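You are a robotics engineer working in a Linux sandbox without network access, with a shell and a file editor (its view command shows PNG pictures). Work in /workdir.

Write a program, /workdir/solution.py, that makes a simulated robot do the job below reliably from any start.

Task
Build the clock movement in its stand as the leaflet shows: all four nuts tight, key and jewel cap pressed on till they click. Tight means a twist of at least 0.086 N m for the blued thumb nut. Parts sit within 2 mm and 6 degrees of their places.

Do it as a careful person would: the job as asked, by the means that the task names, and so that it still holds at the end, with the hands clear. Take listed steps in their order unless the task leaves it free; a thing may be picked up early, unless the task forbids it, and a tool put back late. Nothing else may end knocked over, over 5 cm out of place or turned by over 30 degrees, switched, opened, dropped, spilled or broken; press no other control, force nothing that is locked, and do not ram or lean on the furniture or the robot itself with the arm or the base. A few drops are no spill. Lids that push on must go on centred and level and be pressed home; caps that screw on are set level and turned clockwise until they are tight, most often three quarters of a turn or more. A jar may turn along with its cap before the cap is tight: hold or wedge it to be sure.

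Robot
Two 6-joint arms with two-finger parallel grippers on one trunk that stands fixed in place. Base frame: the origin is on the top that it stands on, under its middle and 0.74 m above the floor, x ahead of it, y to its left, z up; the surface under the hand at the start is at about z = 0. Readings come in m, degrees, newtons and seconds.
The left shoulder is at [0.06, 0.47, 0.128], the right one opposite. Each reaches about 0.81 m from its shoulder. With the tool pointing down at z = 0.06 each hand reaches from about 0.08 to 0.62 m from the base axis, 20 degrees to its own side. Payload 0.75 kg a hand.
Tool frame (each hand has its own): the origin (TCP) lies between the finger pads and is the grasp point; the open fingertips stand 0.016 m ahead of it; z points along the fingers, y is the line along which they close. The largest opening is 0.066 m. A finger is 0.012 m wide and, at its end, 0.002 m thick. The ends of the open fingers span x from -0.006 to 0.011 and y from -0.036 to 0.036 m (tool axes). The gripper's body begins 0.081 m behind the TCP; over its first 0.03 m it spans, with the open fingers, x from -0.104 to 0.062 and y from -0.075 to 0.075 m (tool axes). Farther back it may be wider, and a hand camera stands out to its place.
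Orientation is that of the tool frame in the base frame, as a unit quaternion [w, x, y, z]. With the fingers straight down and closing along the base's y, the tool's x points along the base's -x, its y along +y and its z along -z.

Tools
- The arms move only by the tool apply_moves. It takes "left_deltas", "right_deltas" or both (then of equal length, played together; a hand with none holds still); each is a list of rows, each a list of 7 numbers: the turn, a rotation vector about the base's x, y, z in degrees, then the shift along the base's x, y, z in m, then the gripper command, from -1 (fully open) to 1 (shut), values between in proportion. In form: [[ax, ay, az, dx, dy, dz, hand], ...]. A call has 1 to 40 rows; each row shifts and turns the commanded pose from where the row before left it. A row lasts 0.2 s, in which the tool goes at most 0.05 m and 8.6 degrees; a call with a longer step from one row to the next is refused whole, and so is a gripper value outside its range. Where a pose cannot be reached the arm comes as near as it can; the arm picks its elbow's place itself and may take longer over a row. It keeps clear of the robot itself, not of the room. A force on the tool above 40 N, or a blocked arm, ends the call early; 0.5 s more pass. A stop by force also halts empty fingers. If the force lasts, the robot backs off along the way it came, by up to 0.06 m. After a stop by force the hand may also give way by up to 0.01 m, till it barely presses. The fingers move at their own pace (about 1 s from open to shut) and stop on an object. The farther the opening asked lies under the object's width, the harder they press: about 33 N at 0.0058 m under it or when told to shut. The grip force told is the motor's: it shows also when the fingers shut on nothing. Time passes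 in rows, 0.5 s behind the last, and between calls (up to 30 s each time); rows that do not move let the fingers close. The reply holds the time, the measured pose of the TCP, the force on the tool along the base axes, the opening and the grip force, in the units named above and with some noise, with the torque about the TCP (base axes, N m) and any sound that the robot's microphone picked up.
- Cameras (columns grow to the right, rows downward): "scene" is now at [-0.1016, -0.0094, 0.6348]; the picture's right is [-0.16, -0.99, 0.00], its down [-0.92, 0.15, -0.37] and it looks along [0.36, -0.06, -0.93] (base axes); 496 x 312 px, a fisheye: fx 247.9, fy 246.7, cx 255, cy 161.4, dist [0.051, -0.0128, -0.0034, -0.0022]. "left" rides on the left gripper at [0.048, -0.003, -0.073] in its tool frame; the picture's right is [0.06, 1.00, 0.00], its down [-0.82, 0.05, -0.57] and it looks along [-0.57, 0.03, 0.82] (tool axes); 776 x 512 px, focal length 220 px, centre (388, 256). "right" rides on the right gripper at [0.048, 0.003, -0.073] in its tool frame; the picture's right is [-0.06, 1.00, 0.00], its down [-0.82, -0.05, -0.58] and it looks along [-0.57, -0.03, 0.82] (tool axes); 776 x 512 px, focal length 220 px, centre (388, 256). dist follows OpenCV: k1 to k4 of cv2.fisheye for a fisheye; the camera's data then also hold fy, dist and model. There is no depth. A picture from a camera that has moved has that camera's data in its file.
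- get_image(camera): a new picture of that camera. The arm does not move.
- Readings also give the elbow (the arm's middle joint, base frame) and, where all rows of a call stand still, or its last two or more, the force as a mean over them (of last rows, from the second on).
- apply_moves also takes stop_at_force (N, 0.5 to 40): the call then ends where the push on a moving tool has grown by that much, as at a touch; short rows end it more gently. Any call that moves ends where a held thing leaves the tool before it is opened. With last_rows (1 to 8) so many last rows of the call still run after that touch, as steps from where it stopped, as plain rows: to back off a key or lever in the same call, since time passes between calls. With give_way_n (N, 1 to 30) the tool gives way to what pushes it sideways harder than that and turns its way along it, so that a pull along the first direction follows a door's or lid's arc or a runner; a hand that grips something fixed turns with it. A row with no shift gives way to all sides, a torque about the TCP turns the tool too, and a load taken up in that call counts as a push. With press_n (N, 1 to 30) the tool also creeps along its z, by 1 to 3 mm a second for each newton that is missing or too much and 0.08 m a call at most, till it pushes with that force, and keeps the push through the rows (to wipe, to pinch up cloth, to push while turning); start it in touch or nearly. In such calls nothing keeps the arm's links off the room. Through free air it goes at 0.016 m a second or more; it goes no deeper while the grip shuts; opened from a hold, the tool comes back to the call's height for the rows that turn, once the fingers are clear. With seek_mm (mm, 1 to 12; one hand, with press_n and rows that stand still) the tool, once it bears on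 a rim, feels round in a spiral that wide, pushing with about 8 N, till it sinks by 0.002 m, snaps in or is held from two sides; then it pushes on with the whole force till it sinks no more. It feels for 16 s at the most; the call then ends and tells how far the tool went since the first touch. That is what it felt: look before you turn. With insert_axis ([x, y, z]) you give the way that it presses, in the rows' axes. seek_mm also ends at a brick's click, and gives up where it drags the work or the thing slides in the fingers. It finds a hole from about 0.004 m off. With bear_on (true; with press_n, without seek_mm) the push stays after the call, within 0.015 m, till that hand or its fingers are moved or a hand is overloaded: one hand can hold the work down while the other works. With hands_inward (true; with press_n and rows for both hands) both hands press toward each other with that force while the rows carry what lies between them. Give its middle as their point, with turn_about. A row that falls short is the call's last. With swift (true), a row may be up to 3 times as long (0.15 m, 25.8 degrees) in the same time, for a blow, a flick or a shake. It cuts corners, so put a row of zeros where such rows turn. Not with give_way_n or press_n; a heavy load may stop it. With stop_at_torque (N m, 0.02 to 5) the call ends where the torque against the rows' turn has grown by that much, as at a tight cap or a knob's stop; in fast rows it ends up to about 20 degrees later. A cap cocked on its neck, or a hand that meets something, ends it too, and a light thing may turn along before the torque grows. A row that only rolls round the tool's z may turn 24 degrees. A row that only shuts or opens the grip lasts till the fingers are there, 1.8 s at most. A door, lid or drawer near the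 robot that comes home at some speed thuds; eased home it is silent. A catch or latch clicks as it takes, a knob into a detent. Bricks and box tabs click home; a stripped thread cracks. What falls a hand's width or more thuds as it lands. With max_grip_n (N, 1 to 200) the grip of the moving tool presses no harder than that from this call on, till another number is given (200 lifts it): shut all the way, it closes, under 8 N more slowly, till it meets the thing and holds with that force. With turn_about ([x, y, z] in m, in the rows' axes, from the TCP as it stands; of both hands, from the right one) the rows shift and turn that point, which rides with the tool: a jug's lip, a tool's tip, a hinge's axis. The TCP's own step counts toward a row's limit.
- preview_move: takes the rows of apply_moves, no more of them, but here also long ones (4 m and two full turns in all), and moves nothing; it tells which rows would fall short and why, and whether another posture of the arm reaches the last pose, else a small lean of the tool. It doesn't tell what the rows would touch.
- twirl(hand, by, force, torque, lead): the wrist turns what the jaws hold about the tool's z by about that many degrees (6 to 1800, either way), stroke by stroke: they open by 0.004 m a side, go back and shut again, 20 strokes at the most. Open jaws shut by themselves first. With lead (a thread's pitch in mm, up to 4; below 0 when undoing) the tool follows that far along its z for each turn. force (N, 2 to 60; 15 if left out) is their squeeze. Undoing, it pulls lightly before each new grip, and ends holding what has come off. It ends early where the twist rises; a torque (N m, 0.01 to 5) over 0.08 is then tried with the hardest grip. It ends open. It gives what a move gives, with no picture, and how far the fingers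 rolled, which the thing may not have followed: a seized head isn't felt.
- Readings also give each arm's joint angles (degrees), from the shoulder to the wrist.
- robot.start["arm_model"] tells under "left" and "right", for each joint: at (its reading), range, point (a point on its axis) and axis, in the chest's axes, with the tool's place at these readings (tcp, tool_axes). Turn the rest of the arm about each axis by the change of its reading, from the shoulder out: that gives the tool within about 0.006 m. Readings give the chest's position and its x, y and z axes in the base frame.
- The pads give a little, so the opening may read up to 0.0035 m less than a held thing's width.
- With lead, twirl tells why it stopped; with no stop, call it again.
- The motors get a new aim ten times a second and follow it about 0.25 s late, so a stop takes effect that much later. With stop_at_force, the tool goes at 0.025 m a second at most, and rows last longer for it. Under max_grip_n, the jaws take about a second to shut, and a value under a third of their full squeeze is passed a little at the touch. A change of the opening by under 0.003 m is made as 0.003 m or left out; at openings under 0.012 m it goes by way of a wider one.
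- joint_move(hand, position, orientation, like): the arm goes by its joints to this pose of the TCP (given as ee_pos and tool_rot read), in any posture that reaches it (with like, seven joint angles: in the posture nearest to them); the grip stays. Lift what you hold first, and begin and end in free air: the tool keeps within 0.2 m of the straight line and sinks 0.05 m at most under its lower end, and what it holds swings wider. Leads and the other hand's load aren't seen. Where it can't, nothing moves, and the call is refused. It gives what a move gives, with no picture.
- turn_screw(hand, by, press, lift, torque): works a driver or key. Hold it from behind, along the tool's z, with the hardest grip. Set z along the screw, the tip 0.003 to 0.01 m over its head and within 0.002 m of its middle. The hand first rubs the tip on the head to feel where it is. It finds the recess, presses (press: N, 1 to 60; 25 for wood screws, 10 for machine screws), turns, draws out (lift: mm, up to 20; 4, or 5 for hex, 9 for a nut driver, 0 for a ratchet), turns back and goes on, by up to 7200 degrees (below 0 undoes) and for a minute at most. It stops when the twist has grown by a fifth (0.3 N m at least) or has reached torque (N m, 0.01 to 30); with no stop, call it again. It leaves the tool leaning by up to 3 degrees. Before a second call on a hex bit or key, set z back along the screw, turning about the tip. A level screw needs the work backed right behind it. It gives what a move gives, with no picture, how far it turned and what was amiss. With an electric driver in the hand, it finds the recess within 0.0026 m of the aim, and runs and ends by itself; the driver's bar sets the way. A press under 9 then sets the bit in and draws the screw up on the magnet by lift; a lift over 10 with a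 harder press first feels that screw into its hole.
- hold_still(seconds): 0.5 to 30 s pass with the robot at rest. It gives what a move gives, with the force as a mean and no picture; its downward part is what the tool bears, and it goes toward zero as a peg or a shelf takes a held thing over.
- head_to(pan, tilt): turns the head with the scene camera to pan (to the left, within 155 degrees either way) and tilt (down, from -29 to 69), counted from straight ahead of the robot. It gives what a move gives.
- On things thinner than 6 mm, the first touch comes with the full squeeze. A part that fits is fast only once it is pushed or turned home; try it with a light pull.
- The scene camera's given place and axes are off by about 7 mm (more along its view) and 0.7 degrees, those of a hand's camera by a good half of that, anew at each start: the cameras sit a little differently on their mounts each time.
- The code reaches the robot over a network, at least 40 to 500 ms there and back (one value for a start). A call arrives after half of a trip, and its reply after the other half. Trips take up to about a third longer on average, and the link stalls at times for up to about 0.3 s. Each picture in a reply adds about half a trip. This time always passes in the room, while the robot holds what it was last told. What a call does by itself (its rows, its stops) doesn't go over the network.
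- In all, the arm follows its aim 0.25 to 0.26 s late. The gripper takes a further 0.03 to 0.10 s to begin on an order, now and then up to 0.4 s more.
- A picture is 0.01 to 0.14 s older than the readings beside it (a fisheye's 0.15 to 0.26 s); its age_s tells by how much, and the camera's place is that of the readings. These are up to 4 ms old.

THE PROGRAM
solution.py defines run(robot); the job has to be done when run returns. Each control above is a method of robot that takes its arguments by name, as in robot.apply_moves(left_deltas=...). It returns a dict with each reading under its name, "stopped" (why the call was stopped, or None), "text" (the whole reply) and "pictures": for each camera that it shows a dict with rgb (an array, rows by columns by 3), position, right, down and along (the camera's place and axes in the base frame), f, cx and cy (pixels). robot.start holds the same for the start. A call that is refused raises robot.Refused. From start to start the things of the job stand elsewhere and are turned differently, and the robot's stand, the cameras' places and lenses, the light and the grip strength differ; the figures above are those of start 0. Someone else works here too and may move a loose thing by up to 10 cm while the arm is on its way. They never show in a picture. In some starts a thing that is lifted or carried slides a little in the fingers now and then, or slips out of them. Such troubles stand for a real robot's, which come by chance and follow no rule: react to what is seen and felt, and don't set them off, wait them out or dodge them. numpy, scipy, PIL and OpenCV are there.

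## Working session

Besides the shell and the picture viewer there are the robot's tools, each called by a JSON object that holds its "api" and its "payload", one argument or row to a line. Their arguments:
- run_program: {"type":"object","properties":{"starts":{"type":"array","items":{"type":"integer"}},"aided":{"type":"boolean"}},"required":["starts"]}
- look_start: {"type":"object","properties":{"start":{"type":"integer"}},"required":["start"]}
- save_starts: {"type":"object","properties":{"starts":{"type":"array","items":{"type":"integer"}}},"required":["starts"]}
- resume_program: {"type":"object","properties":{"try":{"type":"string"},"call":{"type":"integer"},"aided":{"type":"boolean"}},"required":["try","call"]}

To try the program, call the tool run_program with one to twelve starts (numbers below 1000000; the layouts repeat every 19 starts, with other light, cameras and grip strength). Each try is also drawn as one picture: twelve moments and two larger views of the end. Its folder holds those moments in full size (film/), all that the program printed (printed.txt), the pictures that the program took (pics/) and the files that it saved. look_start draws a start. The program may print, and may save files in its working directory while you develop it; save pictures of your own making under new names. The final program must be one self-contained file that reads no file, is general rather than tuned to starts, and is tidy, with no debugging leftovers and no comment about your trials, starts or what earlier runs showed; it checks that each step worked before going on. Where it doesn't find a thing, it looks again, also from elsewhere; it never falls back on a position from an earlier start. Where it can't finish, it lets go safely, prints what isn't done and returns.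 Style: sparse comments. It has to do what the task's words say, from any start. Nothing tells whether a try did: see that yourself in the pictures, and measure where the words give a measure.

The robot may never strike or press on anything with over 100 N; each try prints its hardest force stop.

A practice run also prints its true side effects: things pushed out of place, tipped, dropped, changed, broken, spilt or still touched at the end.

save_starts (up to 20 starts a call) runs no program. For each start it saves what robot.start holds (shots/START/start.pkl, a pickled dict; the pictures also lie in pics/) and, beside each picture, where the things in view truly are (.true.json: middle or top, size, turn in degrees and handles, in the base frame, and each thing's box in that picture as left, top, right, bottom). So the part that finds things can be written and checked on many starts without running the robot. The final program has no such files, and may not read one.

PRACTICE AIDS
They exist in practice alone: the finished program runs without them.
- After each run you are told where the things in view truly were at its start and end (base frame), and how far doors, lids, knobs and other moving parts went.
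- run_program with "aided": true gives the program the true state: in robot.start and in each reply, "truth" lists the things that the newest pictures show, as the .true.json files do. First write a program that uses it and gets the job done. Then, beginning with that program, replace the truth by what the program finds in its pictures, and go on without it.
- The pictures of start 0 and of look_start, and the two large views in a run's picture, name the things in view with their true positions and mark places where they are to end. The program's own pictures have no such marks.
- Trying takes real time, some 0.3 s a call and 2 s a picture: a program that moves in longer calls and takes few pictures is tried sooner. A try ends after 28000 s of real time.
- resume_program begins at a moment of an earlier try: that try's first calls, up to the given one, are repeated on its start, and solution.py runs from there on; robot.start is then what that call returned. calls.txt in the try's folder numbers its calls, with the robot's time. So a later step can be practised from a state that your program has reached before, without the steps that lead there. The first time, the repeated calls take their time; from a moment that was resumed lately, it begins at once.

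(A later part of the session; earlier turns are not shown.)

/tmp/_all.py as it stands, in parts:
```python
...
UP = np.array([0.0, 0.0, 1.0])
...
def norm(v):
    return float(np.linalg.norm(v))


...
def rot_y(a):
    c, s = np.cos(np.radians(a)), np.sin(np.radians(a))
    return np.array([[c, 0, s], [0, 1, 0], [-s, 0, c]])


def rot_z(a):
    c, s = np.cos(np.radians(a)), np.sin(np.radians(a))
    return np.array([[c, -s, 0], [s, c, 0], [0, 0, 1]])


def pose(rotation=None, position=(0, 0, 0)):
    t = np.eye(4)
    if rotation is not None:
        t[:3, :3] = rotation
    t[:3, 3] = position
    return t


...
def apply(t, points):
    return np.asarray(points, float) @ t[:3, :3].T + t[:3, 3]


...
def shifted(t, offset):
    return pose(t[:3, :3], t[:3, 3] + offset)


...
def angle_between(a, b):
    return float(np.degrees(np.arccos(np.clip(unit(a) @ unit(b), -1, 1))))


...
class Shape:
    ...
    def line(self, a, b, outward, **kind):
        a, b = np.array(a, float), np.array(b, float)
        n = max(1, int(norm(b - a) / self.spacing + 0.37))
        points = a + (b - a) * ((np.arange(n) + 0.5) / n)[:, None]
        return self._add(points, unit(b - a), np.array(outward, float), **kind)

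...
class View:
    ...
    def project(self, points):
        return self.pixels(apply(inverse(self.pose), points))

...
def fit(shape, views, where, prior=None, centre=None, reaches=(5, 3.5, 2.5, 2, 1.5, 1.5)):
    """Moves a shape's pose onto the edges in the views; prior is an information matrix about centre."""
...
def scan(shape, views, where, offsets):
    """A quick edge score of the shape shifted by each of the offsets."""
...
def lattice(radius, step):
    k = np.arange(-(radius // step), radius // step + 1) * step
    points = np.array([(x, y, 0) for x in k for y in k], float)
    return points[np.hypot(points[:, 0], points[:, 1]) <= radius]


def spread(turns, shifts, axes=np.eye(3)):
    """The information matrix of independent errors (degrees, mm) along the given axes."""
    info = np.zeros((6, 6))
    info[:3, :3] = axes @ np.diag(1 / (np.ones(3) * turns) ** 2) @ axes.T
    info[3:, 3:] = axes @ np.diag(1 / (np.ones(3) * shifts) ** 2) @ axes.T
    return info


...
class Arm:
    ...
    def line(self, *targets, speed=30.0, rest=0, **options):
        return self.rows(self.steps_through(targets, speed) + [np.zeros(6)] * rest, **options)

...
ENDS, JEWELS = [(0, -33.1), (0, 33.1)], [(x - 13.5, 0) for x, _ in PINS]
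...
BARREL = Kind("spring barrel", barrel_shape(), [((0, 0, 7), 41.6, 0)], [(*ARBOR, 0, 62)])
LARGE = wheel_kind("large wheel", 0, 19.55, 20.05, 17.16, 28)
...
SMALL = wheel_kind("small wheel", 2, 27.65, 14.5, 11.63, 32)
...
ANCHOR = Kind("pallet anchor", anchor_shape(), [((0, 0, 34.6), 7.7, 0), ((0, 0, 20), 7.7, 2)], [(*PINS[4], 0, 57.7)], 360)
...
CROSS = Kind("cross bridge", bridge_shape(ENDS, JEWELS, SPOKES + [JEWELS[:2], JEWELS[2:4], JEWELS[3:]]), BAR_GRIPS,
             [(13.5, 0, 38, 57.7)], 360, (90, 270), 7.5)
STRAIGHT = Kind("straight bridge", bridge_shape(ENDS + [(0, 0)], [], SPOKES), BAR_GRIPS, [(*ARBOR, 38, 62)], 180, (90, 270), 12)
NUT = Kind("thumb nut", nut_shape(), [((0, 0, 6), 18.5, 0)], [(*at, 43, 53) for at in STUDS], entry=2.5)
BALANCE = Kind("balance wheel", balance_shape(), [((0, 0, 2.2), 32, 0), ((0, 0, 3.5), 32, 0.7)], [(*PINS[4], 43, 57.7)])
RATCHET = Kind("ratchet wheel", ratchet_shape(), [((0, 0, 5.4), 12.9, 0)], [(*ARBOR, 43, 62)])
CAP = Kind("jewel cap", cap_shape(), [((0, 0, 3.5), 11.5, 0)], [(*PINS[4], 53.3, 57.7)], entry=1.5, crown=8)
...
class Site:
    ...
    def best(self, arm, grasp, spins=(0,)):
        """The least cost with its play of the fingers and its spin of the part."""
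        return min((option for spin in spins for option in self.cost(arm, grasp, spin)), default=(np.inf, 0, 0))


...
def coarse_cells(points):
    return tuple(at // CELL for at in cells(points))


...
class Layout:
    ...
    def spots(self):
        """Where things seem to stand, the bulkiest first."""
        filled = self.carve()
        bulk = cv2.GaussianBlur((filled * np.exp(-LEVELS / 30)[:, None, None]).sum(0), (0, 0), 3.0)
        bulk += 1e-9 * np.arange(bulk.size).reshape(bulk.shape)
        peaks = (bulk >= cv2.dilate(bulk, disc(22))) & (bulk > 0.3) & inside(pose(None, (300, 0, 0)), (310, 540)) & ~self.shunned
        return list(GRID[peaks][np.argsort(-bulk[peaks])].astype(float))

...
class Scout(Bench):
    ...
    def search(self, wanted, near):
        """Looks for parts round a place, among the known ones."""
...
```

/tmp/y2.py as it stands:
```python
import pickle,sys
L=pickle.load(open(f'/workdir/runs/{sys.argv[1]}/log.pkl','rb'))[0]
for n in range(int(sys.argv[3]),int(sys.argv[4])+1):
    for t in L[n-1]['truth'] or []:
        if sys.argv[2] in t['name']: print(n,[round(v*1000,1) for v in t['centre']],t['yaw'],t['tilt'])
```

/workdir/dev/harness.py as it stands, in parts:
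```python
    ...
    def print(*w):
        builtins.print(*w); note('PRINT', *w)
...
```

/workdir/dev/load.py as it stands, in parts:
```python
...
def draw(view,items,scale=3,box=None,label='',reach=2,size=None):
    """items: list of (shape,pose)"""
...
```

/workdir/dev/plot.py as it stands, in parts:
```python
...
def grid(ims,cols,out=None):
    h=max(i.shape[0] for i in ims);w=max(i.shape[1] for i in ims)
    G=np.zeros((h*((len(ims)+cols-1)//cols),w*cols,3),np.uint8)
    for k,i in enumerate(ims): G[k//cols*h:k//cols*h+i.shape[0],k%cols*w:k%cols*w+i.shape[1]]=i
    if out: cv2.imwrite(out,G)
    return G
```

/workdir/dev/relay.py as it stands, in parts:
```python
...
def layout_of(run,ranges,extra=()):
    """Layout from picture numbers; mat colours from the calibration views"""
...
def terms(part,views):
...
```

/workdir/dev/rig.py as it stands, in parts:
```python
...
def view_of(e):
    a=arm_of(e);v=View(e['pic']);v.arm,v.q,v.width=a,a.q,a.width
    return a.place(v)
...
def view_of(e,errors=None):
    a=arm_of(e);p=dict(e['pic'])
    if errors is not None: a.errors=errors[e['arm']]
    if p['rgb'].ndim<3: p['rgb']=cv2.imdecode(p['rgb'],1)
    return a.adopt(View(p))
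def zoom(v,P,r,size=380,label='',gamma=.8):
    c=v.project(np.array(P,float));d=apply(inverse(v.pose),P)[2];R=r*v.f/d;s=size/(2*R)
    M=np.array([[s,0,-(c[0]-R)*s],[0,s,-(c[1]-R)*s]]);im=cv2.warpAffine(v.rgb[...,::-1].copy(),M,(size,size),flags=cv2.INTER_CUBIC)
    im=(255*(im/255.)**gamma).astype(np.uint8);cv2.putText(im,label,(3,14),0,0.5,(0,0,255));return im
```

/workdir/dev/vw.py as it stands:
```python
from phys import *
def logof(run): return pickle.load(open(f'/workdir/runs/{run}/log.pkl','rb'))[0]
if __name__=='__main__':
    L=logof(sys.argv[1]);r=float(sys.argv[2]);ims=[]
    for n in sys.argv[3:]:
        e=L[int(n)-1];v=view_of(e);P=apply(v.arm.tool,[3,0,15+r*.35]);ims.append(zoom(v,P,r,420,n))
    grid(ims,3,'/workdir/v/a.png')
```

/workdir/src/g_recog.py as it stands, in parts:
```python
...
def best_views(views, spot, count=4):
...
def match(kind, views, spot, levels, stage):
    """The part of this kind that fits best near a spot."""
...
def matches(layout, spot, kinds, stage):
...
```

```bash
cd /workdir; cat > dev/story.py <<'E'
import sys,re
run=sys.argv[1];want=sys.argv[2] if len(sys.argv)>2 else '';lim=int(sys.argv[3]) if len(sys.argv)>3 else 999
out=[];cur='';kind=''
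def sq(s): return re.sub(r'\s+',' ',re.sub(r'np.float64|array|[()\']|\.(?=[ \],])|,','',s)).replace('[ ','[').strip()
for l in open(f'/workdir/runs/{run}/notes.txt'):
    m=re.match(r'\[\d+s (\d+)p (\d+)m\]\s+(.*)',l)
    if not m: continue
    p,t=m[1],m[3]
    a=re.match(r'(.*) at (\[.*?\]) tilt (\d+) (\w)\w+ (\S+) (\S+) cost (\S+) (.*)',t)
    if a:
        out.append((kind,cur));kind=a[1];g=sq(a[8]).replace('RELAY ','>').replace('direct','D')
        cur=f"{p}p {kind.split()[0 if 'wheel' in kind or 'bridge' in kind else -1]} {sq(a[2])} t{a[3]} {a[4]} {a[5]}/{a[6]} c{a[7]} {g}"
    elif t.startswith('reach'):
        v=sq(t).replace(']','').split();cur+=f' z{v[6]}/{v[7]}'
    elif t.startswith('sight'): cur+=' s'+t.split()[1][1:]
    elif t.startswith('flipped'): cur+=' f'+t.split()[1][1:]
    elif 'Trying again' in t: cur+=' !'+t.split('again: ')[1].replace('the ','').replace(kind,'').replace('  ',' ').strip()[:28]
    elif t.startswith('identify'):
        f=lambda s:' '.join(f"{sq(x[0])} t{x[1]} {x[2][1:]}" for x in re.findall(r'array\((\[.*?\])\), (\d+), (?:np.float64\()?([\d.]+)',s))
        x,y=t.split('->');cur+=f" id{t.split()[2]}<{f(x)}|{f(y)}>"
    elif t.startswith('LAB drop'): cur+=' DROP'+t.split()[-1]
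    elif 'left the tool' in t: cur+=' SLIP'
    elif t.startswith('STOPPED'): cur+=' STOP'
    elif t.startswith('drag'): cur+=' DRAG'
    elif t.startswith('LAB survey'): cur+=' SURVEY'
    elif t.startswith('PRINT'): cur+=' ##'+t[6:50]
out.append((kind,cur))
for l in [c for k,c in out if re.search(want,k)][:lim]: print(l)
E
for s in 0 5 8 10 13 16; do echo == $s; python dev/story.py 035_start$s 'cap|cross|straight|barrel|balance' | cut -c1-210; done
```

```text
== 0
106p cap [135 -271 6] t0 r 90/10 c0.0 D s.81 s.75 f.47 z0.5/-0.8 DROP69 !is not in fingers. id1<|>
115p cap [265 -156 15] t0 r 60/0 c0.5 D s.56 s.58 f.49 !lies other way up.
117p cap [265 -157 19] t179 r 45/140 c30.4 >[104 -82 29] 70 s.46 s.39 !is not where it was. id1<|>
125p cap [265 -156 15] t0 r 15/20 c0.7 D s.64 s.63 f.64 !lies other way up.
127p cap [265 -156 14] t178 r 210/-120 c32.4 >[110 -78 5] 90 s.65 s.57 f.63 z-0.6/4.9 id0<[108 -80 5] t0 .43|[108 -80 6] t88 .58>
139p cap [108 -80 6] t88 r 180/-35 c4.8 D s.74 s.71 z-0/-0.1 ##CHECK jewel cap None 144
144p balance [467 328 7] t0 l 15/20 c0.9 D s.86 s.83 f.68 z-0.1/2.4 DROP46 !is not in fingers. id1<|>
153p balance [210 222 6] t0 l 0/10 c1.3 D s.76 s.75 f.62 z0.1/-1.4 ##CHECK balance wheel 180 158
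158p cross [449 -61 23] t0 r 90/10 c0.5 D s.57 s.58 f.54 z0.3/0.6 DROP72 !is not in fingers. id1<|>
167p cross [173 -355 5] t0 r 90/-10 c2.1 D s.68 s.69 f.62 z0.1/-1.8 ##OK cross bridge 0 172
172p barrel [482 163 12] t0 l 225/0 c1.0 D s.71 s.67 f.59 z0.1/-2.0 DROP76 !is not in fingers. id0<[273 154 21] t176 .35|[272 155 21] t165 .51>
183p barrel [272 155 21] t165 l 330/120 c23.2 >[161 142 20] 60 s.72 s.7 f.54 z-0.2/0.9 id1<|>
193p barrel [163 141 11] t1 l 195/10 c0.6 D s.83 s.81 f.66 z-0.2/-0.1 ##OK spring barrel 0 198
279p straight [451 29 22] t0 l 270/10 c1.1 D s.69 s.65 z-0.6/-0.3 DROP66 !is not in fingers. id1<|> DRAG id1<|>
294p straight [323 310 5] t0 l 270/0 c0.5 D s.61 s.58 z-6/13.1 !fingers did not get down bes id1<|>
302p straight [323 310 5] t0 l 270/0 c3.5 D s.68 s.64 z-5.6/14.2 !fingers did not get down bes id1<|>
310p straight [323 310 5] t0 l 270/0 c7.3 D s.65 s.6 z-5.8/14.1 !fingers did not get down bes id1<|>
318p straight [323 310 5] t0 l 270/0 c9.5 D s.68 s.65 z-5.8/13.6 !fingers did not get down bes id1<|>
326p straight [323 310 5] t0 l 270/0 c12.5 D s.66 s.64 z-6.1/12.7 !fingers did not get down bes id1<|> ##SKIPPED the straight bridge cannot be got at
== 5
157p balance [271 311 5] t0 l 60/32 c4.0 D s.88 s.86 f.72 z0.2/2.0 DROP84 !is not in fingers. id1<|>
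166p balance [273 308 4] t0 l 285/-35 c5.0 D s.92 s.91 f.85 z0.3/2.0 ##OK balance wheel 0 171
171p cross [437 -83 19] t0 r 90/10 c0.1 D s.61 s.62 f.59 z0.9/-2.4 DROP56 !is not in fingers. id1<|>
180p cross [151 -143 3] t0 r 90/0 c0.5 D s.7 s.67 f.64 z0.1/0.0 ##OK cross bridge 0 185
185p barrel [234 112 17] t20 l 90/10 c3.5 D s.78 s.79 f.65 z1.5/-1.9 DROP72 !is not in fingers. id1<|>
194p barrel [250 222 18] t1 l 330/0 c1.3 D s.7 s.68 f.56 z0.7/-0.5 ##OK spring barrel 0 199
259p straight [438 8 18] t0 l 270/10 c1.5 D s.69 s.67 z1.5/-4.0 DROP53 !is not in fingers. id0<[127 59 4] t8 .42|[128 59 4] t8 .43>
270p straight [128 59 4] t8 r 270/10 c0.2 D s.47 s.44 z1/0.0 ##CHECK straight bridge None 275
== 8
95p cap [115 -72 5] t0 r 75/10 c0.0 D s.74 s.73 f.48 z0.9/0.5 DROP64 !is not in fingers. id0<[277 -309 16] t95 .62|[278 -309 16] t91 .52>
106p cap [278 -309 16] t91 r 0/55 c7.7 >[171 -191 8] 5 s.67 s.69 z0.1/0.4 !is not in fingers. id0<[278 -309 16] t83 .58|[278 -309 16] t84 .6>
116p cap [278 -309 16] t84 r 180/-45 c7.0 >[170 -190 16] 5 s.49 s.45 z-0.5/0.0
120p cap [171 -190 16] t5 r 135/0 c0.5 D s.71 s.41 !is not where it was. id1<|>
128p cap [169 -245 6] t0 r 120/20 c0.8 D s.73 s.72 f.49 z0/-2.3 ##CHECK jewel cap None 133
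133p balance [155 -123 5] t0 r 75/10 c0.0 D s.91 s.88 f.74 z-0.2/1.2 DROP72 !is not in fingers. id0<[230 -296 7] t2 .44|[229 -297 9] t22 .81>
144p balance [229 -297 9] t22 r 330/20 c0.7 D s.93 s.91 z0.3/-2.4 id1<|> ##OK balance wheel 0 155
155p cross [442 -166 22] t0 r 90/10 c0.1 D s.76 s.75 f.67 z-0.1/1.3 DROP65 !is not in fingers. id1<|>
164p cross [136 -83 4] t1 r 90/0 c0.5 D s.83 s.78 f.74 z-0.6/-0.3 ##SKIPPED there is no free place 167
167p barrel [497 201 12] t0 l 315/10 c1.4 D s.76 s.68 f.56 z-0.6/-0.4 DROP59 !is not in fingers. id0<[224 332 16] t15 .42|[224 332 14] t15 .56>
178p barrel [224 332 14] t15 l 0/20 c2.4 D s.71 s.72 f.51 z0.4/0.0 ##OK spring barrel 0 183
211p straight [452 -77 22] t1 r 270/10 c0.3 D s.68 s.67 z-0.3/-1.2 DROP65 !is not in fingers. id1<|>
220p straight [249 30 11] t0 r 270/0 c0.7 D s.86 s.81 z-0.5/-0.5 id1<|> ##OK straight bridge 0 231
== 10
89p cap [243 -376 5] t0 r 45/10 c0.0 D s.8 s.75 f.5 z-0.5/0.1 DROP65 !is not in fingers. id1<|>
98p cap [218 -236 6] t0 r 0/0 c0.8 D s.59 s.6 f.56 !lies other way up.
100p cap [217 -236 8] t178 r 15/-130 c31.4 >[169 -218 21] 80 s.63 s.51 f.58 z-0.3/-1.2 !is not in fingers. id1<|>
108p cap [225 -237 7] t0 r 0/20 c4.8 D s.57 s.52 f.65 !lies other way up.
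110p cap [225 -237 4] t179 r 165/140 c37.9 >[172 -225 29] 80 s.48 s.5 f.81 !lies other way up.
112p cap [224 -237 11] t4 r 225/-10 c1.0 D s.59 s.56 f.6 !lies other way up.
114p cap [223 -238 12] t176 r 255/-120 c29.5 >[169 -218 21] 70 s.26 !is not where it was. id1<|>
121p cap [225 -237 6] t0 r 180/-22 c6.0 D s.86 s.78 f.47 z-0.3/-1.0 ##CHECK jewel cap None 126
126p balance [491 129 5] t0 l 315/20 c0.9 D s.87 s.84 f.68 z-0.1/1.7 DROP43 !is not in fingers. id1<|>
135p balance [267 157 13] t1 l 210/32 c2.3 D s.69 s.7 f.64 z-0.5/-0.7 ##CHECK balance wheel 180 140
140p cross [451 -32 21] t0 r 90/10 c1.1 D s.64 s.64 f.61 z0.3/0.6 DROP61 !is not in fingers. id1<|>
149p cross [179 -330 3] t0 r 90/-10 c2.0 D s.75 s.75 f.68 z0.2/2.2 ##OK cross bridge 0 154
154p barrel [222 131 17] t22 l 0/10 c0.5 D s.79 s.78 z1/-0.7 DROP53 !is not in fingers. id0<[253 109 15] t15 .65|[253 109 15] t15 .64>
165p barrel [253 109 15] t15 l 345/20 c2.3 D s.62 s.64 f.53 z-0.1/-3.3 ##OK spring barrel 0 170
244p straight [460 57 20] t0 l 270/10 c0.6 D s.67 s.65 z1.6/-2.3 DROP65 !is not in fingers. id1<|>
253p straight [174 104 3] t0 l 270/0 c0.8 D s.89 s.87 z0.3/-1.2 ##SKIPPED there is no free place 256
== 13
93p cap [132 10 5] t0 r 75/10 c0.0 D s.78 s.71 f.44 z1.3/-1.4 DROP77 !is not in fingers. id1<|>
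102p cap [307 -188 7] t0 r 0/0 c0.5 D s.58 s.56 f.56 !lies other way up.
104p cap [307 -188 6] t178 r 210/-130 c39.2 >[121 38 8] 110 s.66 s.6 f.66 z-0.3/8.6 id1<|>
114p cap [112 28 6] t0 r 120/20 c0.6 D s.6 s.57 f.73 !lies other way up.
116p cap [113 27 5] t178 l 60/140 c34.5 >[121 39 29] 80 s.51 s.52 f.88 !lies other way up.
118p cap [112 29 11] t5 r 330/-10 c1.2 D s.58 s.52 f.47 !lies other way up.
120p cap [111 28 9] t178 l 240/150 c36.5 >[121 39 29] 90 s.59 s.62 f.89 !lies other way up.
122p cap [112 29 11] t3 l 180/32 c1.6 D s.79 s.71 f.57 z1.9/1.0 ##CHECK jewel cap 180 127
127p balance [398 125 5] t0 l 330/20 c1.5 D s.87 s.88 f.74 z-0.5/2.2 DROP43 !is not in fingers. id1<|>
136p balance [287 203 14] t0 l 45/32 c2.4 D s.85 s.85 f.78 z0/1.8 ##OK balance wheel 0 141
141p cross [362 -101 22] t0 r 90/10 c0.1 D s.63 s.57 f.58 z-0.1/0.7 DROP61 !is not in fingers. id1<|>
150p cross [234 -231 12] t0 r 90/0 c0.5 D s.53 s.52 f.5 z0.2/0.8 ##SKIPPED there is no free place 153
153p barrel [109 -111 11] t0 r 135/0 c0.8 D s.7 s.71 f.59 z-0.1/0.5 DROP76 !is not in fingers. id0<|> id0<|> id0<|> SURVEY id0<[134 -270 11] t179 .41|> id0<|> id0<|> ##SKIPPED the spring barrel was not found 22
401p straight [364 -11 21] t0 r 270/10 c0.3 D s.57 s.56 z1.8/-2.3 SLIP !is not in fingers. id1<|>
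410p straight [364 -16 21] t0 r 270/20 c0.8 D s.6 s.57 z0.6/1.1 DROP75 !is not in fingers. id0<[232 -234 13] t0 .48|[232 -234 12] t1 .54>
421p straight [232 -234 12] t1 r 270/0 c0.7 D s.5 s.49 z-0.5/0.3 ##CHECK straight bridge None 426
== 16
117p cap [451 -368 6] t0 r 15/10 c0.0 D s.77 s.75 f.5 z1.4/-0.8 DROP76 !is not in fingers. id0<[319 -326 14] t0 .45|[318 -326 15] t93 .64>
128p cap [318 -326 15] t93 r 180/-55 c6.5 >[114 -229 1] 15 s.65 s.61 z0.5/-0.2 id1<|>
138p cap [113 -231 5] t0 r 75/0 c0.5 D s.77 s.73 f.56 z0.1/0.4 ##CHECK jewel cap None 143
143p balance [485 36 4] t0 r 45/32 c2.7 D s.9 s.89 f.75 z0/-2.8 DROP81 !is not in fingers. id1<|>
152p balance [264 -287 14] t1 r 45/10 c0.0 D s.85 s.83 f.74 z-0.3/-1.0 ##OK balance wheel 0 157
157p cross [415 -146 22] t0 r 90/10 c0.1 D s.69 s.66 f.64 z1.4/-2.4 DROP66 !is not in fingers. id0<[263 49 18] t16 .32|> id0<|> id0<[-20 -47 34] t88 .22|> SURVEY id0<|> id0<|> id0<|> ##SKIPPED the cross bridge 
227p barrel [478 179 12] t0 l 30/10 c1.3 D s.74 s.72 f.6 z-0.3/0.1 DROP54 !is not in fingers. id1<|>
236p barrel [140 139 11] t0 l 240/20 c2.2 D s.79 s.77 f.56 z-0.3/0.2 ##OK spring barrel 0 241
299p straight [428 -56 21] t1 r 270/10 c0.3 D s.7 s.7 z0.7/0.6 DROP60 !is not in fingers. id0<[409 -193 -4] t132 .57|> id0<[236 -317 6] t170 .43|[238 -318 12] t1 .59>
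312p straight [238 -318 12] t1 r 270/0 c0.5 D s.61 s.58 z-0.3/0.5 ##CHECK straight bridge 180 317
```

```bash
cd /workdir; for s in 0 5 10 13 16; do echo == $s; python dev/story.py 035_start$s 'key' 9| cut -c1-200; done; for s in 0 8 10 13; do echo == $s; python dev/story.py 035_start$s 'large|small|medium' 8| cut -c1-200; done; python dev/story.py 035_start5 cap | cut -c1-300
```

```text
== 0
212p key [231 342 6] t90 l 90/-62 c9.0 D s.62 s.59 z0.2/0.4 DROP137 !is not in fingers. id0<[238 235 15] t111 .3|[238 235 14] t113 .46>
223p key [238 235 14] t113 l 90/-120 c16.8 >[111 91 5] 90 s.68 s.63 z2.6/1.3 !is not in fingers. id0<[241 236 14] t90 .22|[241 236 14] t90 .42>
234p key [241 236 14] t90 l 90/-110 c15.3 >[111 91 5] 90 s.81 s.75 z-4.2/14.3 !fingers did not get down bes id0<|[240 236 14] t91 .38>
248p key [240 236 14] t91 l 90/-100 c15.6 >[111 91 5] 90 s.8 s.75 z-2.4/12.4 !is not in fingers. id0<[240 236 14] t90 .33|[240 236 14] t90 .58>
258p key [240 236 14] t90 l 270/120 c14.9 >[111 91 5] 90 s.68 s.65 z-1/8.9 id1<|>
268p key [127 84 6] t91 r 90/-62 c7.4 D s.63 s.57 z0.4/-2.3 id1<|> ##CHECK winding key None 279
== 5
227p key [475 191 4] t91 l 270/110 c16.2 >[162 110 5] 90 s.65 s.62 z1.2/-0.8 DROP172 !is not in fingers. id0<[178 241 16] t178 .55|[178 241 16] t179 .55>
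238p key [178 241 16] t179 l 270/150 c37.8 >[135 105 29] 80 s.68 s.65 z-0.1/1.7 id1<|>
248p key [147 96 6] t91 l 90/-62 c7.6 D s.59 s.59 z1.3/3.2 id1<|> ##CHECK winding key None 259
== 10
220p key [461 188 5] t91 l 90/-62 c7.3 D s.66 s.64 z-0.1/-0.1 DROP137 !is not in fingers. id0<[244 137 13] t90 .36|[244 137 13] t90 .42>
231p key [244 137 13] t90 l 90/-55 c8.1 D s.67 s.66 z-0.4/0.0 id0<[151 299 5] t91 .49|[151 299 5] t91 .43> ##CHECK winding key None 244
== 13
268p key [266 265 13] t90 l 270/55 c9.7 >[117 97 0] 5 s.43 s.39 !is not where it was. id1<|>
276p key [265 276 9] t90 l 270/90 c18.1 >[112 100 26] 20 s.67 s.66 z0.4/-0.5 DROP149 !is not in fingers. id1<|>
285p key [171 296 6] t90 l 270/70 c9.5 >[115 98 9] 10 s.71 s.67 z-0.1/10.3 id1<|>
295p key [130 81 7] t91 l 270/80 c13.3 >[112 100 10] 20 s.74 s.71 z2.4/0.2 id1<|>
305p key [129 90 7] t91 l 270/80 c13.3 >[112 100 10] 20 s.72 s.68 z-0.1/-1.5 id1<|>
315p key [132 87 7] t91 l 270/80 c13.3 >[112 100 10] 20 s.72 s.67 z0.9/-1.0 id0<[133 89 5] t91 .45|[133 89 7] t106 .66>
327p key [133 89 7] t106 l 270/-62 c15.9 >[120 87 10] 32 s.69 s.64 z-0.2/-0.4 id0<[117 109 6] t91 .44|[117 108 7] t106 .67>
339p key [117 108 7] t106 l 90/-80 c20.2 >[121 84 12] 50 s.67 s.64 z0.9/-1.1 id1<|>
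349p key [118 100 6] t90 l 90/-70 c15.9 >[121 86 11] 40 s.67 s.65 z-0.2/0.1 id1<|>
== 16
267p key [354 203 14] t90 l 270/55 c10.8 D s.79 s.73 z-1.4/10.1 DROP115 !is not in fingers. id0<[246 311 15] t89 .44|[246 311 15] t88 .45> DRAG id0<[243 303 12] t106 .51|[243 302 11] t107 .54>
286p key [243 302 11] t107 l 90/-62 c7.8 D s.61 s.59 z1.2/-2.0 id0<[151 72 6] t90 .47|[151 71 6] t106 .69> ##CHECK winding key 105 299
== 0
575p large [77 136 20] t0 l 270/10 c0.3 D s.84 s.8 z-0.5/0.2 DROP74 !is not in fingers. id0<[175 404 17] t49 .51|[175 404 17] t131 .53>
586p large [175 404 17] t131 l 330/90 c14.6 >[119 173 3] 48 s.54 s.53 z-1.4/13.3 !is not in fingers. id0<[174 408 17] t47 .51|[174 408 17] t48 .52>
596p large [174 408 17] t48 l 240/-45 c8.8 D s.73 s.72 z-0.4/-0.6 id0<[182 329 17] t48 .54|[182 329 17] t48 .54> ##CHECK large wheel 48 609 ##The movement is built.
== 8
298p large [150 -29 20] t0 r 75/10 c0.3 D s.89 s.83 z-0.6/-0.2 DROP52 !is not in fingers. id0<[271 -358 28] t1 .49|[272 -358 25] t48 .7>
309p large [272 -358 25] t48 r 0/32 c2.9 D s.46 s.46 z0.6/-0.2 ##CHECK large wheel 180 314 ##The movement is built.
== 10
406p small [163 -39 20] t0 r 75/10 c0.3 D s.8 s.76 z2.3/-1.5 DROP62 !is not in fingers. id0<[263 -281 20] t71 .36|> id0<|> id0<[263 -282 20] t67 .36|> SURVEY id0<[263 -282 19] t70 .38|> id0<[160 154 9
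== 13
551p medium [49 78 21] t0 l 180/20 c1.1 D s.14 !is not where it was. id0<[41 60 15] t60 .55|[42 60 14] t60 .53>
560p medium [42 60 14] t60 r 150/-80 c12.2 >[139 -100 4] 60 s.35 !is not where it was. id0<[41 61 15] t59 .61|[41 60 15] t59 .57>
569p medium [41 60 15] t59 r 135/-70 c12.4 >[139 -180 4] 60 s.37 !is not where it was. id0<[41 60 15] t59 .58|[41 60 15] t61 .52>
578p medium [41 60 15] t61 l 180/-90 c14.6 >[125 -155 4] 60 s.47 s.48 z1.5/0.1 DROP150 !is not in fingers. id1<|>
587p medium [135 76 21] t0 r 75/10 c0.5 D s.68 s.63 z1.6/-0.3 SLIP !is not in fingers. id0<[67 16 16] t134 .45|[67 17 17] t134 .56>
598p medium [67 17 17] t134 r 165/-90 c12.3 >[129 -98 4] 60 s.55 s.22 !is not where it was. id0<[68 17 18] t134 .55|[67 17 18] t134 .64>
608p medium [67 17 18] t134 r 345/90 c12.8 >[152 -94 4] 60 s.47 s.47 z1.5/0.5 SLIP !is not in fingers. id0<[66 21 18] t134 .58|[66 21 18] t134 .66>
619p medium [66 21 18] t134 r 165/-80 c17.2 >[139 -100 4] 60 s.26 !is not where it was. id0<[66 21 18] t134 .59|[66 21 18] t134 .56>
```

```bash
cd /workdir; python dev/story.py 035_start10 small | cut -c1-400; python dev/story.py 035_start0 anchor | tail -1| cut -c1-400; grep -n "LAB drop jewel\|LAB drop spring\|LAB drop cross\|LAB drop small" runs/035_start{5,13,16,10}/notes.txt | cut -c1-120 | grep "5/.*jewel\|13/.*spring\|16/.*cross\|10/.*small"; sed -n '/ratchet wheel 0/,/not found/p' runs/035_start5/notes.txt | cut -c1-160 | head; python /tmp/y2.py 035_start8 anchor 241 242;python /tmp/y2.py 035_start13 barrel 157 163 | tail -1; python /tmp/y2.py 035_start16 cross 161 168| tail -1; python /tmp/y2.py 035_start10 small 410 417| tail -1;  python /tmp/y2.py 035_start0 anchor 385 574| tail -1
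```

```text
406p small [163 -39 20] t0 r 75/10 c0.3 D s.8 s.76 z2.3/-1.5 DROP62 !is not in fingers. id0<[263 -281 20] t71 .36|> id0<|> id0<[263 -282 20] t67 .36|> SURVEY id0<[263 -282 19] t70 .38|> id0<[160 154 9] t141 .27|> id0<[263 -282 19] t68 .37|> ##SKIPPED the small wheel was not found 465 ##The movement is built.
500p anchor [187 10 5] t90 l 315/70 c12.0 >[189 26 17] 10 s.54 s.58 z-0.2/0.5 SLIP !is not in fingers. id0<|> id0<|> id0<|> SURVEY id0<|> id0<|> id0<[227 -6 15] t65 .24|> ##SKIPPED the pallet anchor was not found 575
runs/035_start13/notes.txt:157:[689s 156p 571m] LAB drop spring barrel [ 201. -240.  112.] 76
runs/035_start16/notes.txt:132:[676s 160p 560m] LAB drop cross bridge [182. -18. 112.] 66
runs/035_start10/notes.txt:381:[2210s 409p 1537m] LAB drop small wheel [ 261. -301.  100.] 62
[491s 105p 293m] PRINT OK ratchet wheel 0 105
[491s 105p 293m] LAB survey
[566s 145p 375m] identify 34 0 [] -> []
[583s 151p 387m] identify 34 0 [] -> []
[602s 157p 399m] identify 38 0 [] -> []
[607s 157p 399m] PRINT SKIPPED the jewel cap was not found 157
241 [178.0, -178.0, 8.0] -114.0 90
242 [178.0, -178.0, 8.0] -114.0 90
163 [133.0, -271.0, 10.0] 31.0 180
168 [264.0, 43.0, 16.0] -39.0 164
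417 [262.0, -280.0, 19.0] -36.0 68
574 [227.0, -5.0, 18.0] 34.0 132
```

```bash
cd /workdir; grep -m3 identify runs/035_start5/notes.txt | sed 's/np.float64//g;s/array//g;s/  */ /g' | cut -c1-420; ls runs | grep "start5$\|start24$\|start43$"; cat > /tmp/u5.py <<'E'
import sys;sys.path.insert(0,'/workdir/dev')
from relay import *
ims=[]
for run,rng,kind,spot in (('035_start8',(235,242),ANCHOR,(177,-182)),('035_start13',(157,163),BARREL,(134,-270)),('035_start16',(161,168),CROSS,(263,49)),('035_start10',(410,417),SMALL,(263,-281))):
    first,(lay,)=layout_of(run,[rng]);spot=np.array([*spot,0.]);views=best_views(lay.views,spot)
    print(run,[s.round()[:2] for s in lay.spots() if norm(s-spot)<45],[v.no for v in views],len(matches(lay,spot,[kind],1)),lay.taken[coarse_cells(spot)])
    part=max((match(kind,views,spot,{0.,8.},s) for s in (1,2)),key=lambda p:p.merit);print(part.middle,round(part.tilt),round(part.merit,2));terms(part,views)
    ims+=[draw(v,[(kind.shape,part.pose)],size=300) for v in (views*4)[:4]]
grid(ims,4,'/workdir/v/a.png')
E
timeout 560 python -u /tmp/u5.py
```

```text
[320s 65p 138m] identify 43 18 [('spring barrel', ([234., 113., 17.]), 20, (0.48))] -> [('spring barrel', ([234., 112., 17.]), 20, (0.61))]
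[340s 71p 150m] identify 32 0 [] -> []
[364s 77p 162m] identify 40 0 [] -> []
029_start5
035_start5
035_start8 [array([ 170., -190.])] [242, 241, 240, 236] 1 False
[ 169.52 -190.74    6.76] 70 0.27
    242 0.44 0.5 spill 0.15 fill 0.53 col 0.0
    241 0.48 0.59 spill 0.22 fill 0.55 col 0.0
    240 0.38 0.46 spill 0.14 fill 0.6 col 0.0
    236 0.31 0.46 spill 0.16 fill 0.6 col 0.0
035_start13 [array([ 136., -272.])] [163, 158, 159] 1 False
[ 133.5  -271.04   11.54] 178 -0.08
    163 0.16 0.51 spill 0.65 fill 1.0 col 0.2
    158 0.54 0.51 spill 0.28 fill 1.0 col 0.19
    159 0.44 0.7 spill 0.21 fill 1.0 col 0.04
035_start16 [array([258.,  50.])] [167, 168, 165, 164] 1 False
[263.67  48.26  13.32] 6 0.07
    167 0.17 0.83 spill 0.17 fill 0.7 col 0.0
    168 0.24 0.82 spill 0.17 fill 0.86 col 0.0
    165 0.23 0.76 spill 0.09 fill 0.8 col 0.0
    164 0.2 0.8 spill 0.22 fill 0.46 col 0.0
035_start10 [array([ 256., -286.]), array([ 232., -266.])] [417, 416, 415, 411] 1 False
[ 262.51 -282.2    19.26] 68 0.34
    417 0.41 0.7 spill 0.14 fill 0.91 col 0.0
    416 0.54 0.45 spill 0.2 fill 0.94 col 0.0
    415 0.57 0.62 spill 0.15 fill 0.87 col 0.0
    411 0.55 0.43 spill 0.21 fill 0.87 col 0.19
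```

View /workdir/v/a.png

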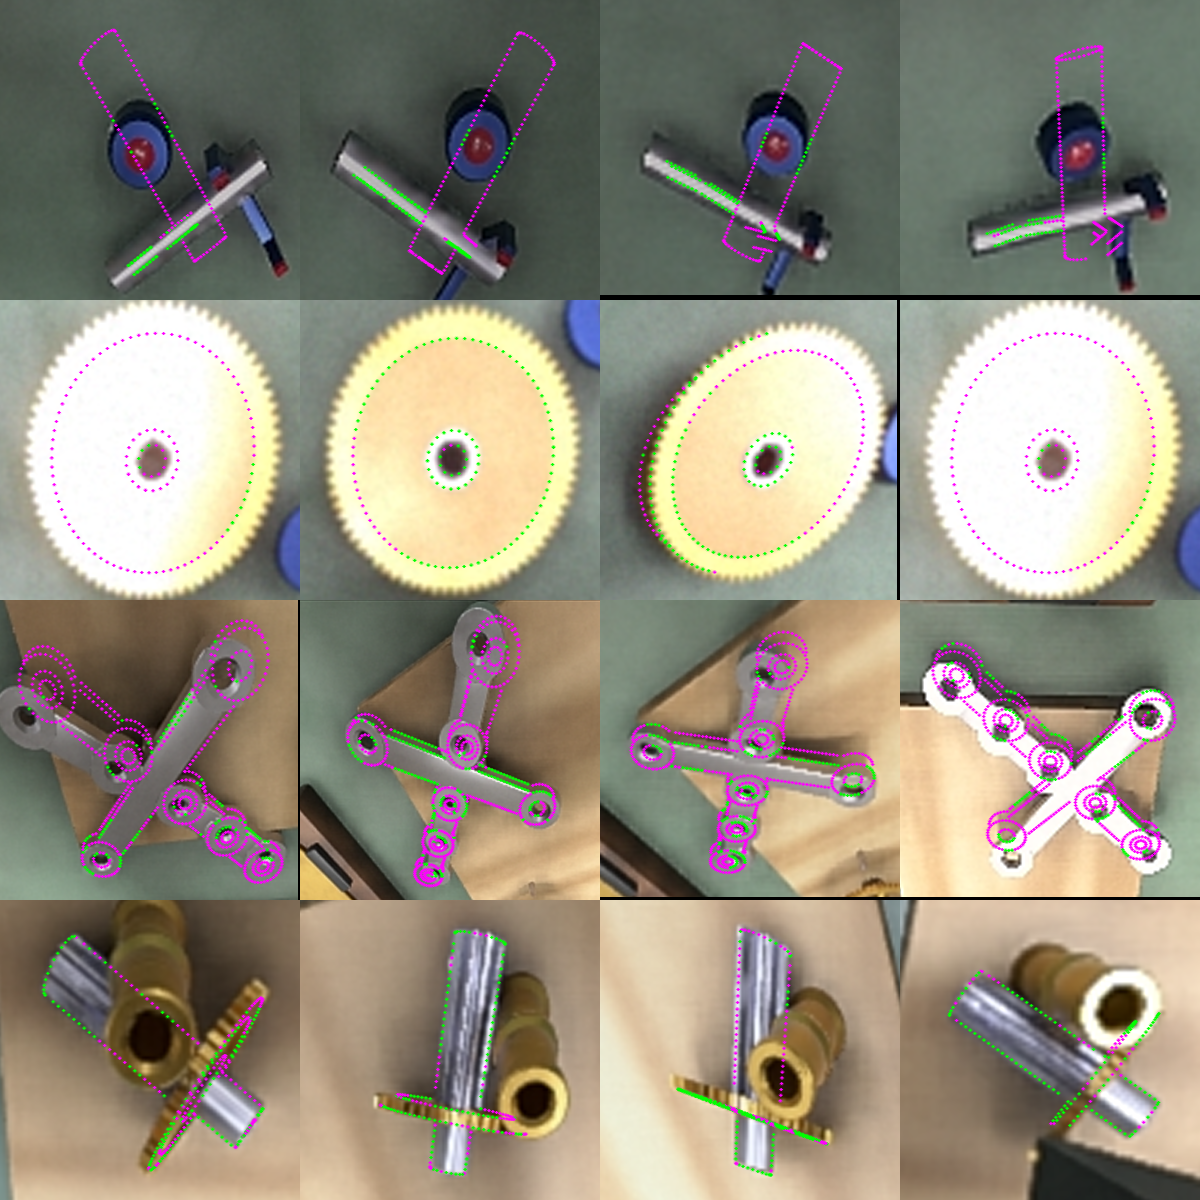

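```bash
cd /workdir; cat > /tmp/f3.py <<'E'
import sys,re;sys.path.insert(0,'/workdir/dev')
from vw import *
ims=[]
for run,n,mid,r in (('035_start13',124,(112,29,6),11),('035_start13',104,(307,-188,6),11),('035_start10',100,(218,-236,6),11),('035_start0',117,(265,-156,15),11),
   ('035_start0',146,(467,328,7),22),('035_start0',155,(210,222,6),22),('035_start10',128,(491,129,5),22),('035_start10',137,(267,157,13),22),
   ('035_start8',300,(150,-29,20),30),('035_start8',311,(272,-358,25),30),('035_start16',301,(428,-56,21),45),('035_start16',314,(238,-318,12),45)):
    v=view_of(logof(run)[n-1]);ims.append(zoom(v,np.array(mid,float),r,330,f'{run[4:]} {n}'))
grid(ims,4,'/workdir/v/a.png')
E
python /tmp/f3.py; python /tmp/y2.py 035_start13 cap 104 104;python /tmp/y2.py 035_start10 cap 100 100;python /tmp/y2.py 035_start0 cap 117 117; python /tmp/y2.py 035_start8 large 311 311
```

```text
117 [115.0, 19.0, 19.0] -104.0 0
311 [273.0, -358.0, 24.0] 115.0 132
```

View /workdir/v/a.png

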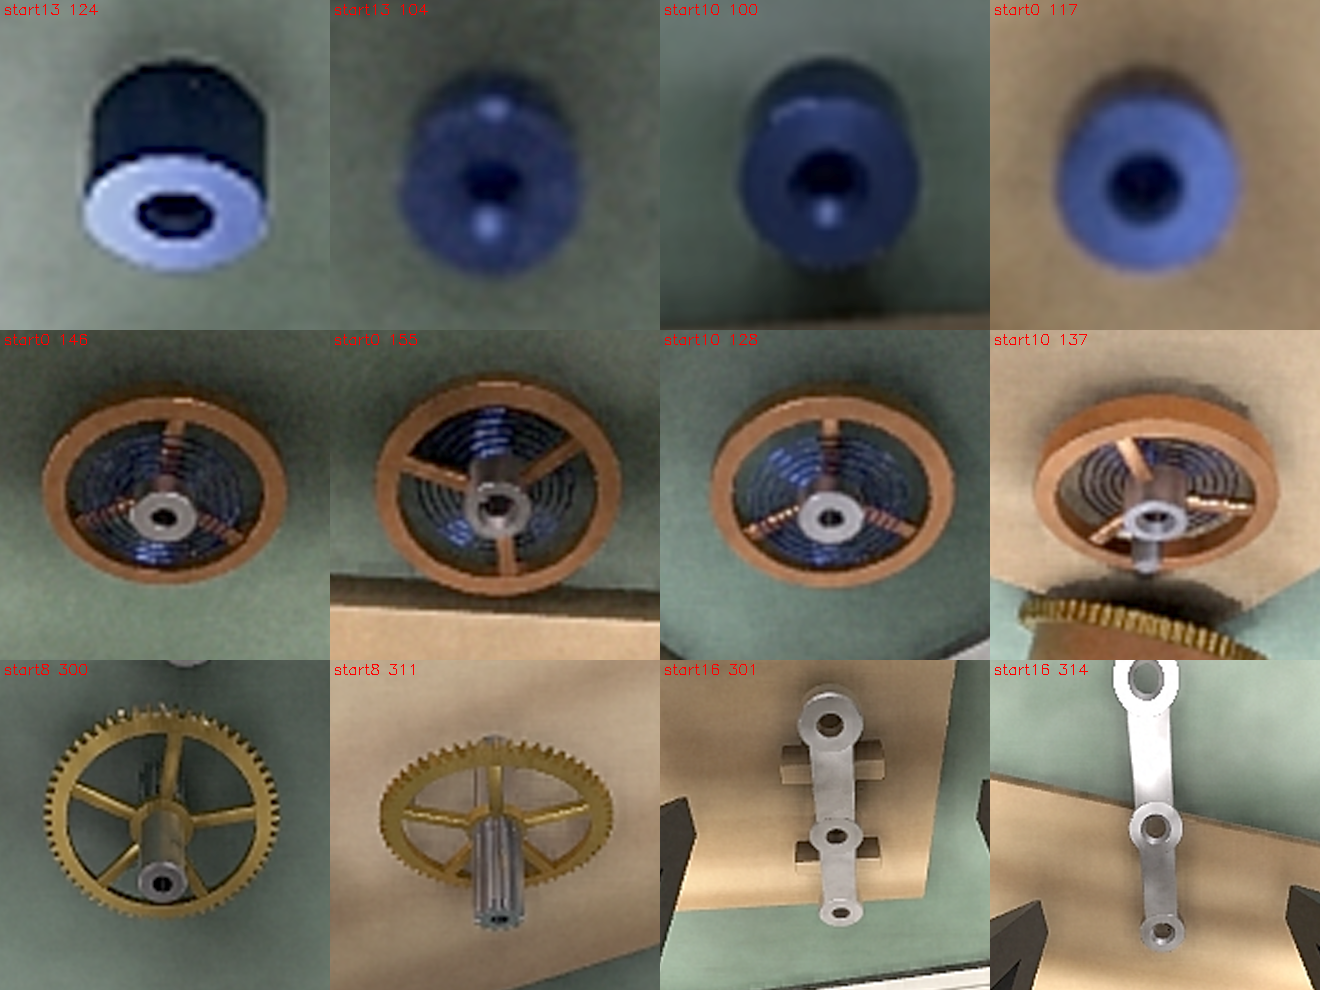

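```bash
cd /workdir; cat > /tmp/f4.py <<'E'
import sys,re;sys.path.insert(0,'/workdir/dev')
from vw import *
def locate(kind,views,mid,tilts):
    offs=np.vstack([lattice(7,1)]);best=[]
    for t in tilts:
        for y in (range(0,360,6) if kind.period or t not in(0,180) else [0]):
            ax=rot_z(y)@rot_y(t);w=pose(ax,np.array(mid)-ax@kind.middle);sc=scan(kind.shape,views,w,offs);best.append((sc.max(),len(best),shifted(w,offs[sc.argmax()])))
    return max((fit(kind.shape,views,w,spread(3,(10,10,3))) for *_,w in sorted(best)[::-1][:4]),key=lambda f:f.score)
def rect(v,w,z,at,r,size=260):
    k=np.linspace(-r,r,size);P=np.dstack([*np.meshgrid(k+at[0],k+at[1]),np.full((size,size),z)])
    im=cv2.remap(v.rgb,v.project(apply(w,P)).astype(np.float32),None,cv2.INTER_CUBIC).copy()
    for i in range(-int(r),int(r)+1):
        x=int((i+r)/2/r*size);cv2.line(im,(x,size//2-3-3*(i==0)),(x,size//2+3),(255,255,0),1)
    return im
if __name__=='__main__':
  ims=[]
  for run,n,kind,mid,t,z,at in (('035_start13',124,CAP,(112,29,6),180,0,(0,0)),('035_start0',117,CAP,(265,-156,15),180,0,(0,0)),('035_start0',155,BALANCE,(210,222,6),180,0,(0,0)),('035_start10',137,BALANCE,(267,157,13),180,0,(0,0)),('035_start0',146,BALANCE,(467,328,7),0,9,(0,0)),
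   ('035_start8',311,LARGE,(272,-358,25),132,0,(0,0)),('035_start8',300,LARGE,(150,-29,20),0,37,(0,0)),('035_start16',314,STRAIGHT,(238,-318,12),180,0,(0,0)),('035_start16',301,STRAIGHT,(428,-56,21),0,5,(0,0)),('035_start0',185,BARREL,(272,155,21),165,0,(0,0)),
   ('034_start1',245,NUT,(104,-261,7),180,0,(0,0)),('034_start2',285,RATCHET,(384,43,7),162,0,(0,0)),('035_start16',168,CROSS,(263,49,16),164,0,JEWELS[1]),('035_start16',168,CROSS,(263,49,16),164,0,ENDS[0]),('035_start0',185,BARREL,(272,155,21),165,0.8,(20,0))):
    L=logof(run);views=[view_of(L[k-1]) for k in (n-1,n)];f=locate(kind,views,mid,[t]);print(kind.name,round(f.score,2),apply(f.pose,kind.middle).round(),round(angle_between(f.pose[:3,2],UP)))
    ims.append(rect(views[1],f.pose,z,at,8))
  grid(ims,5,'/workdir/v/a.png')
E
python /tmp/f4.py
```

```text
jewel cap 0.58 [113.  28.   7.] 176
jewel cap 0.51 [ 265. -157.   18.] 176
balance wheel 0.62 [210. 222.   5.] 178
balance wheel 0.64 [268. 157.  13.] 180
balance wheel 0.83 [468. 328.   6.] 1
large wheel 0.51 [ 272. -358.   27.] 132
large wheel 0.83 [151. -29.  20.] 0
straight bridge 0.59 [ 238. -318.   13.] 178
straight bridge 0.7 [429. -53.  23.] 1
spring barrel 0.7 [270. 154.  21.] 164
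thumb nut 0.71 [ 104. -262.    8.] 179
ratchet wheel 0.38 [384.  43.   8.] 160
cross bridge 0.48 [261.  49.  18.] 163
cross bridge 0.48 [261.  49.  18.] 163
spring barrel 0.7 [270. 154.  21.] 164
```

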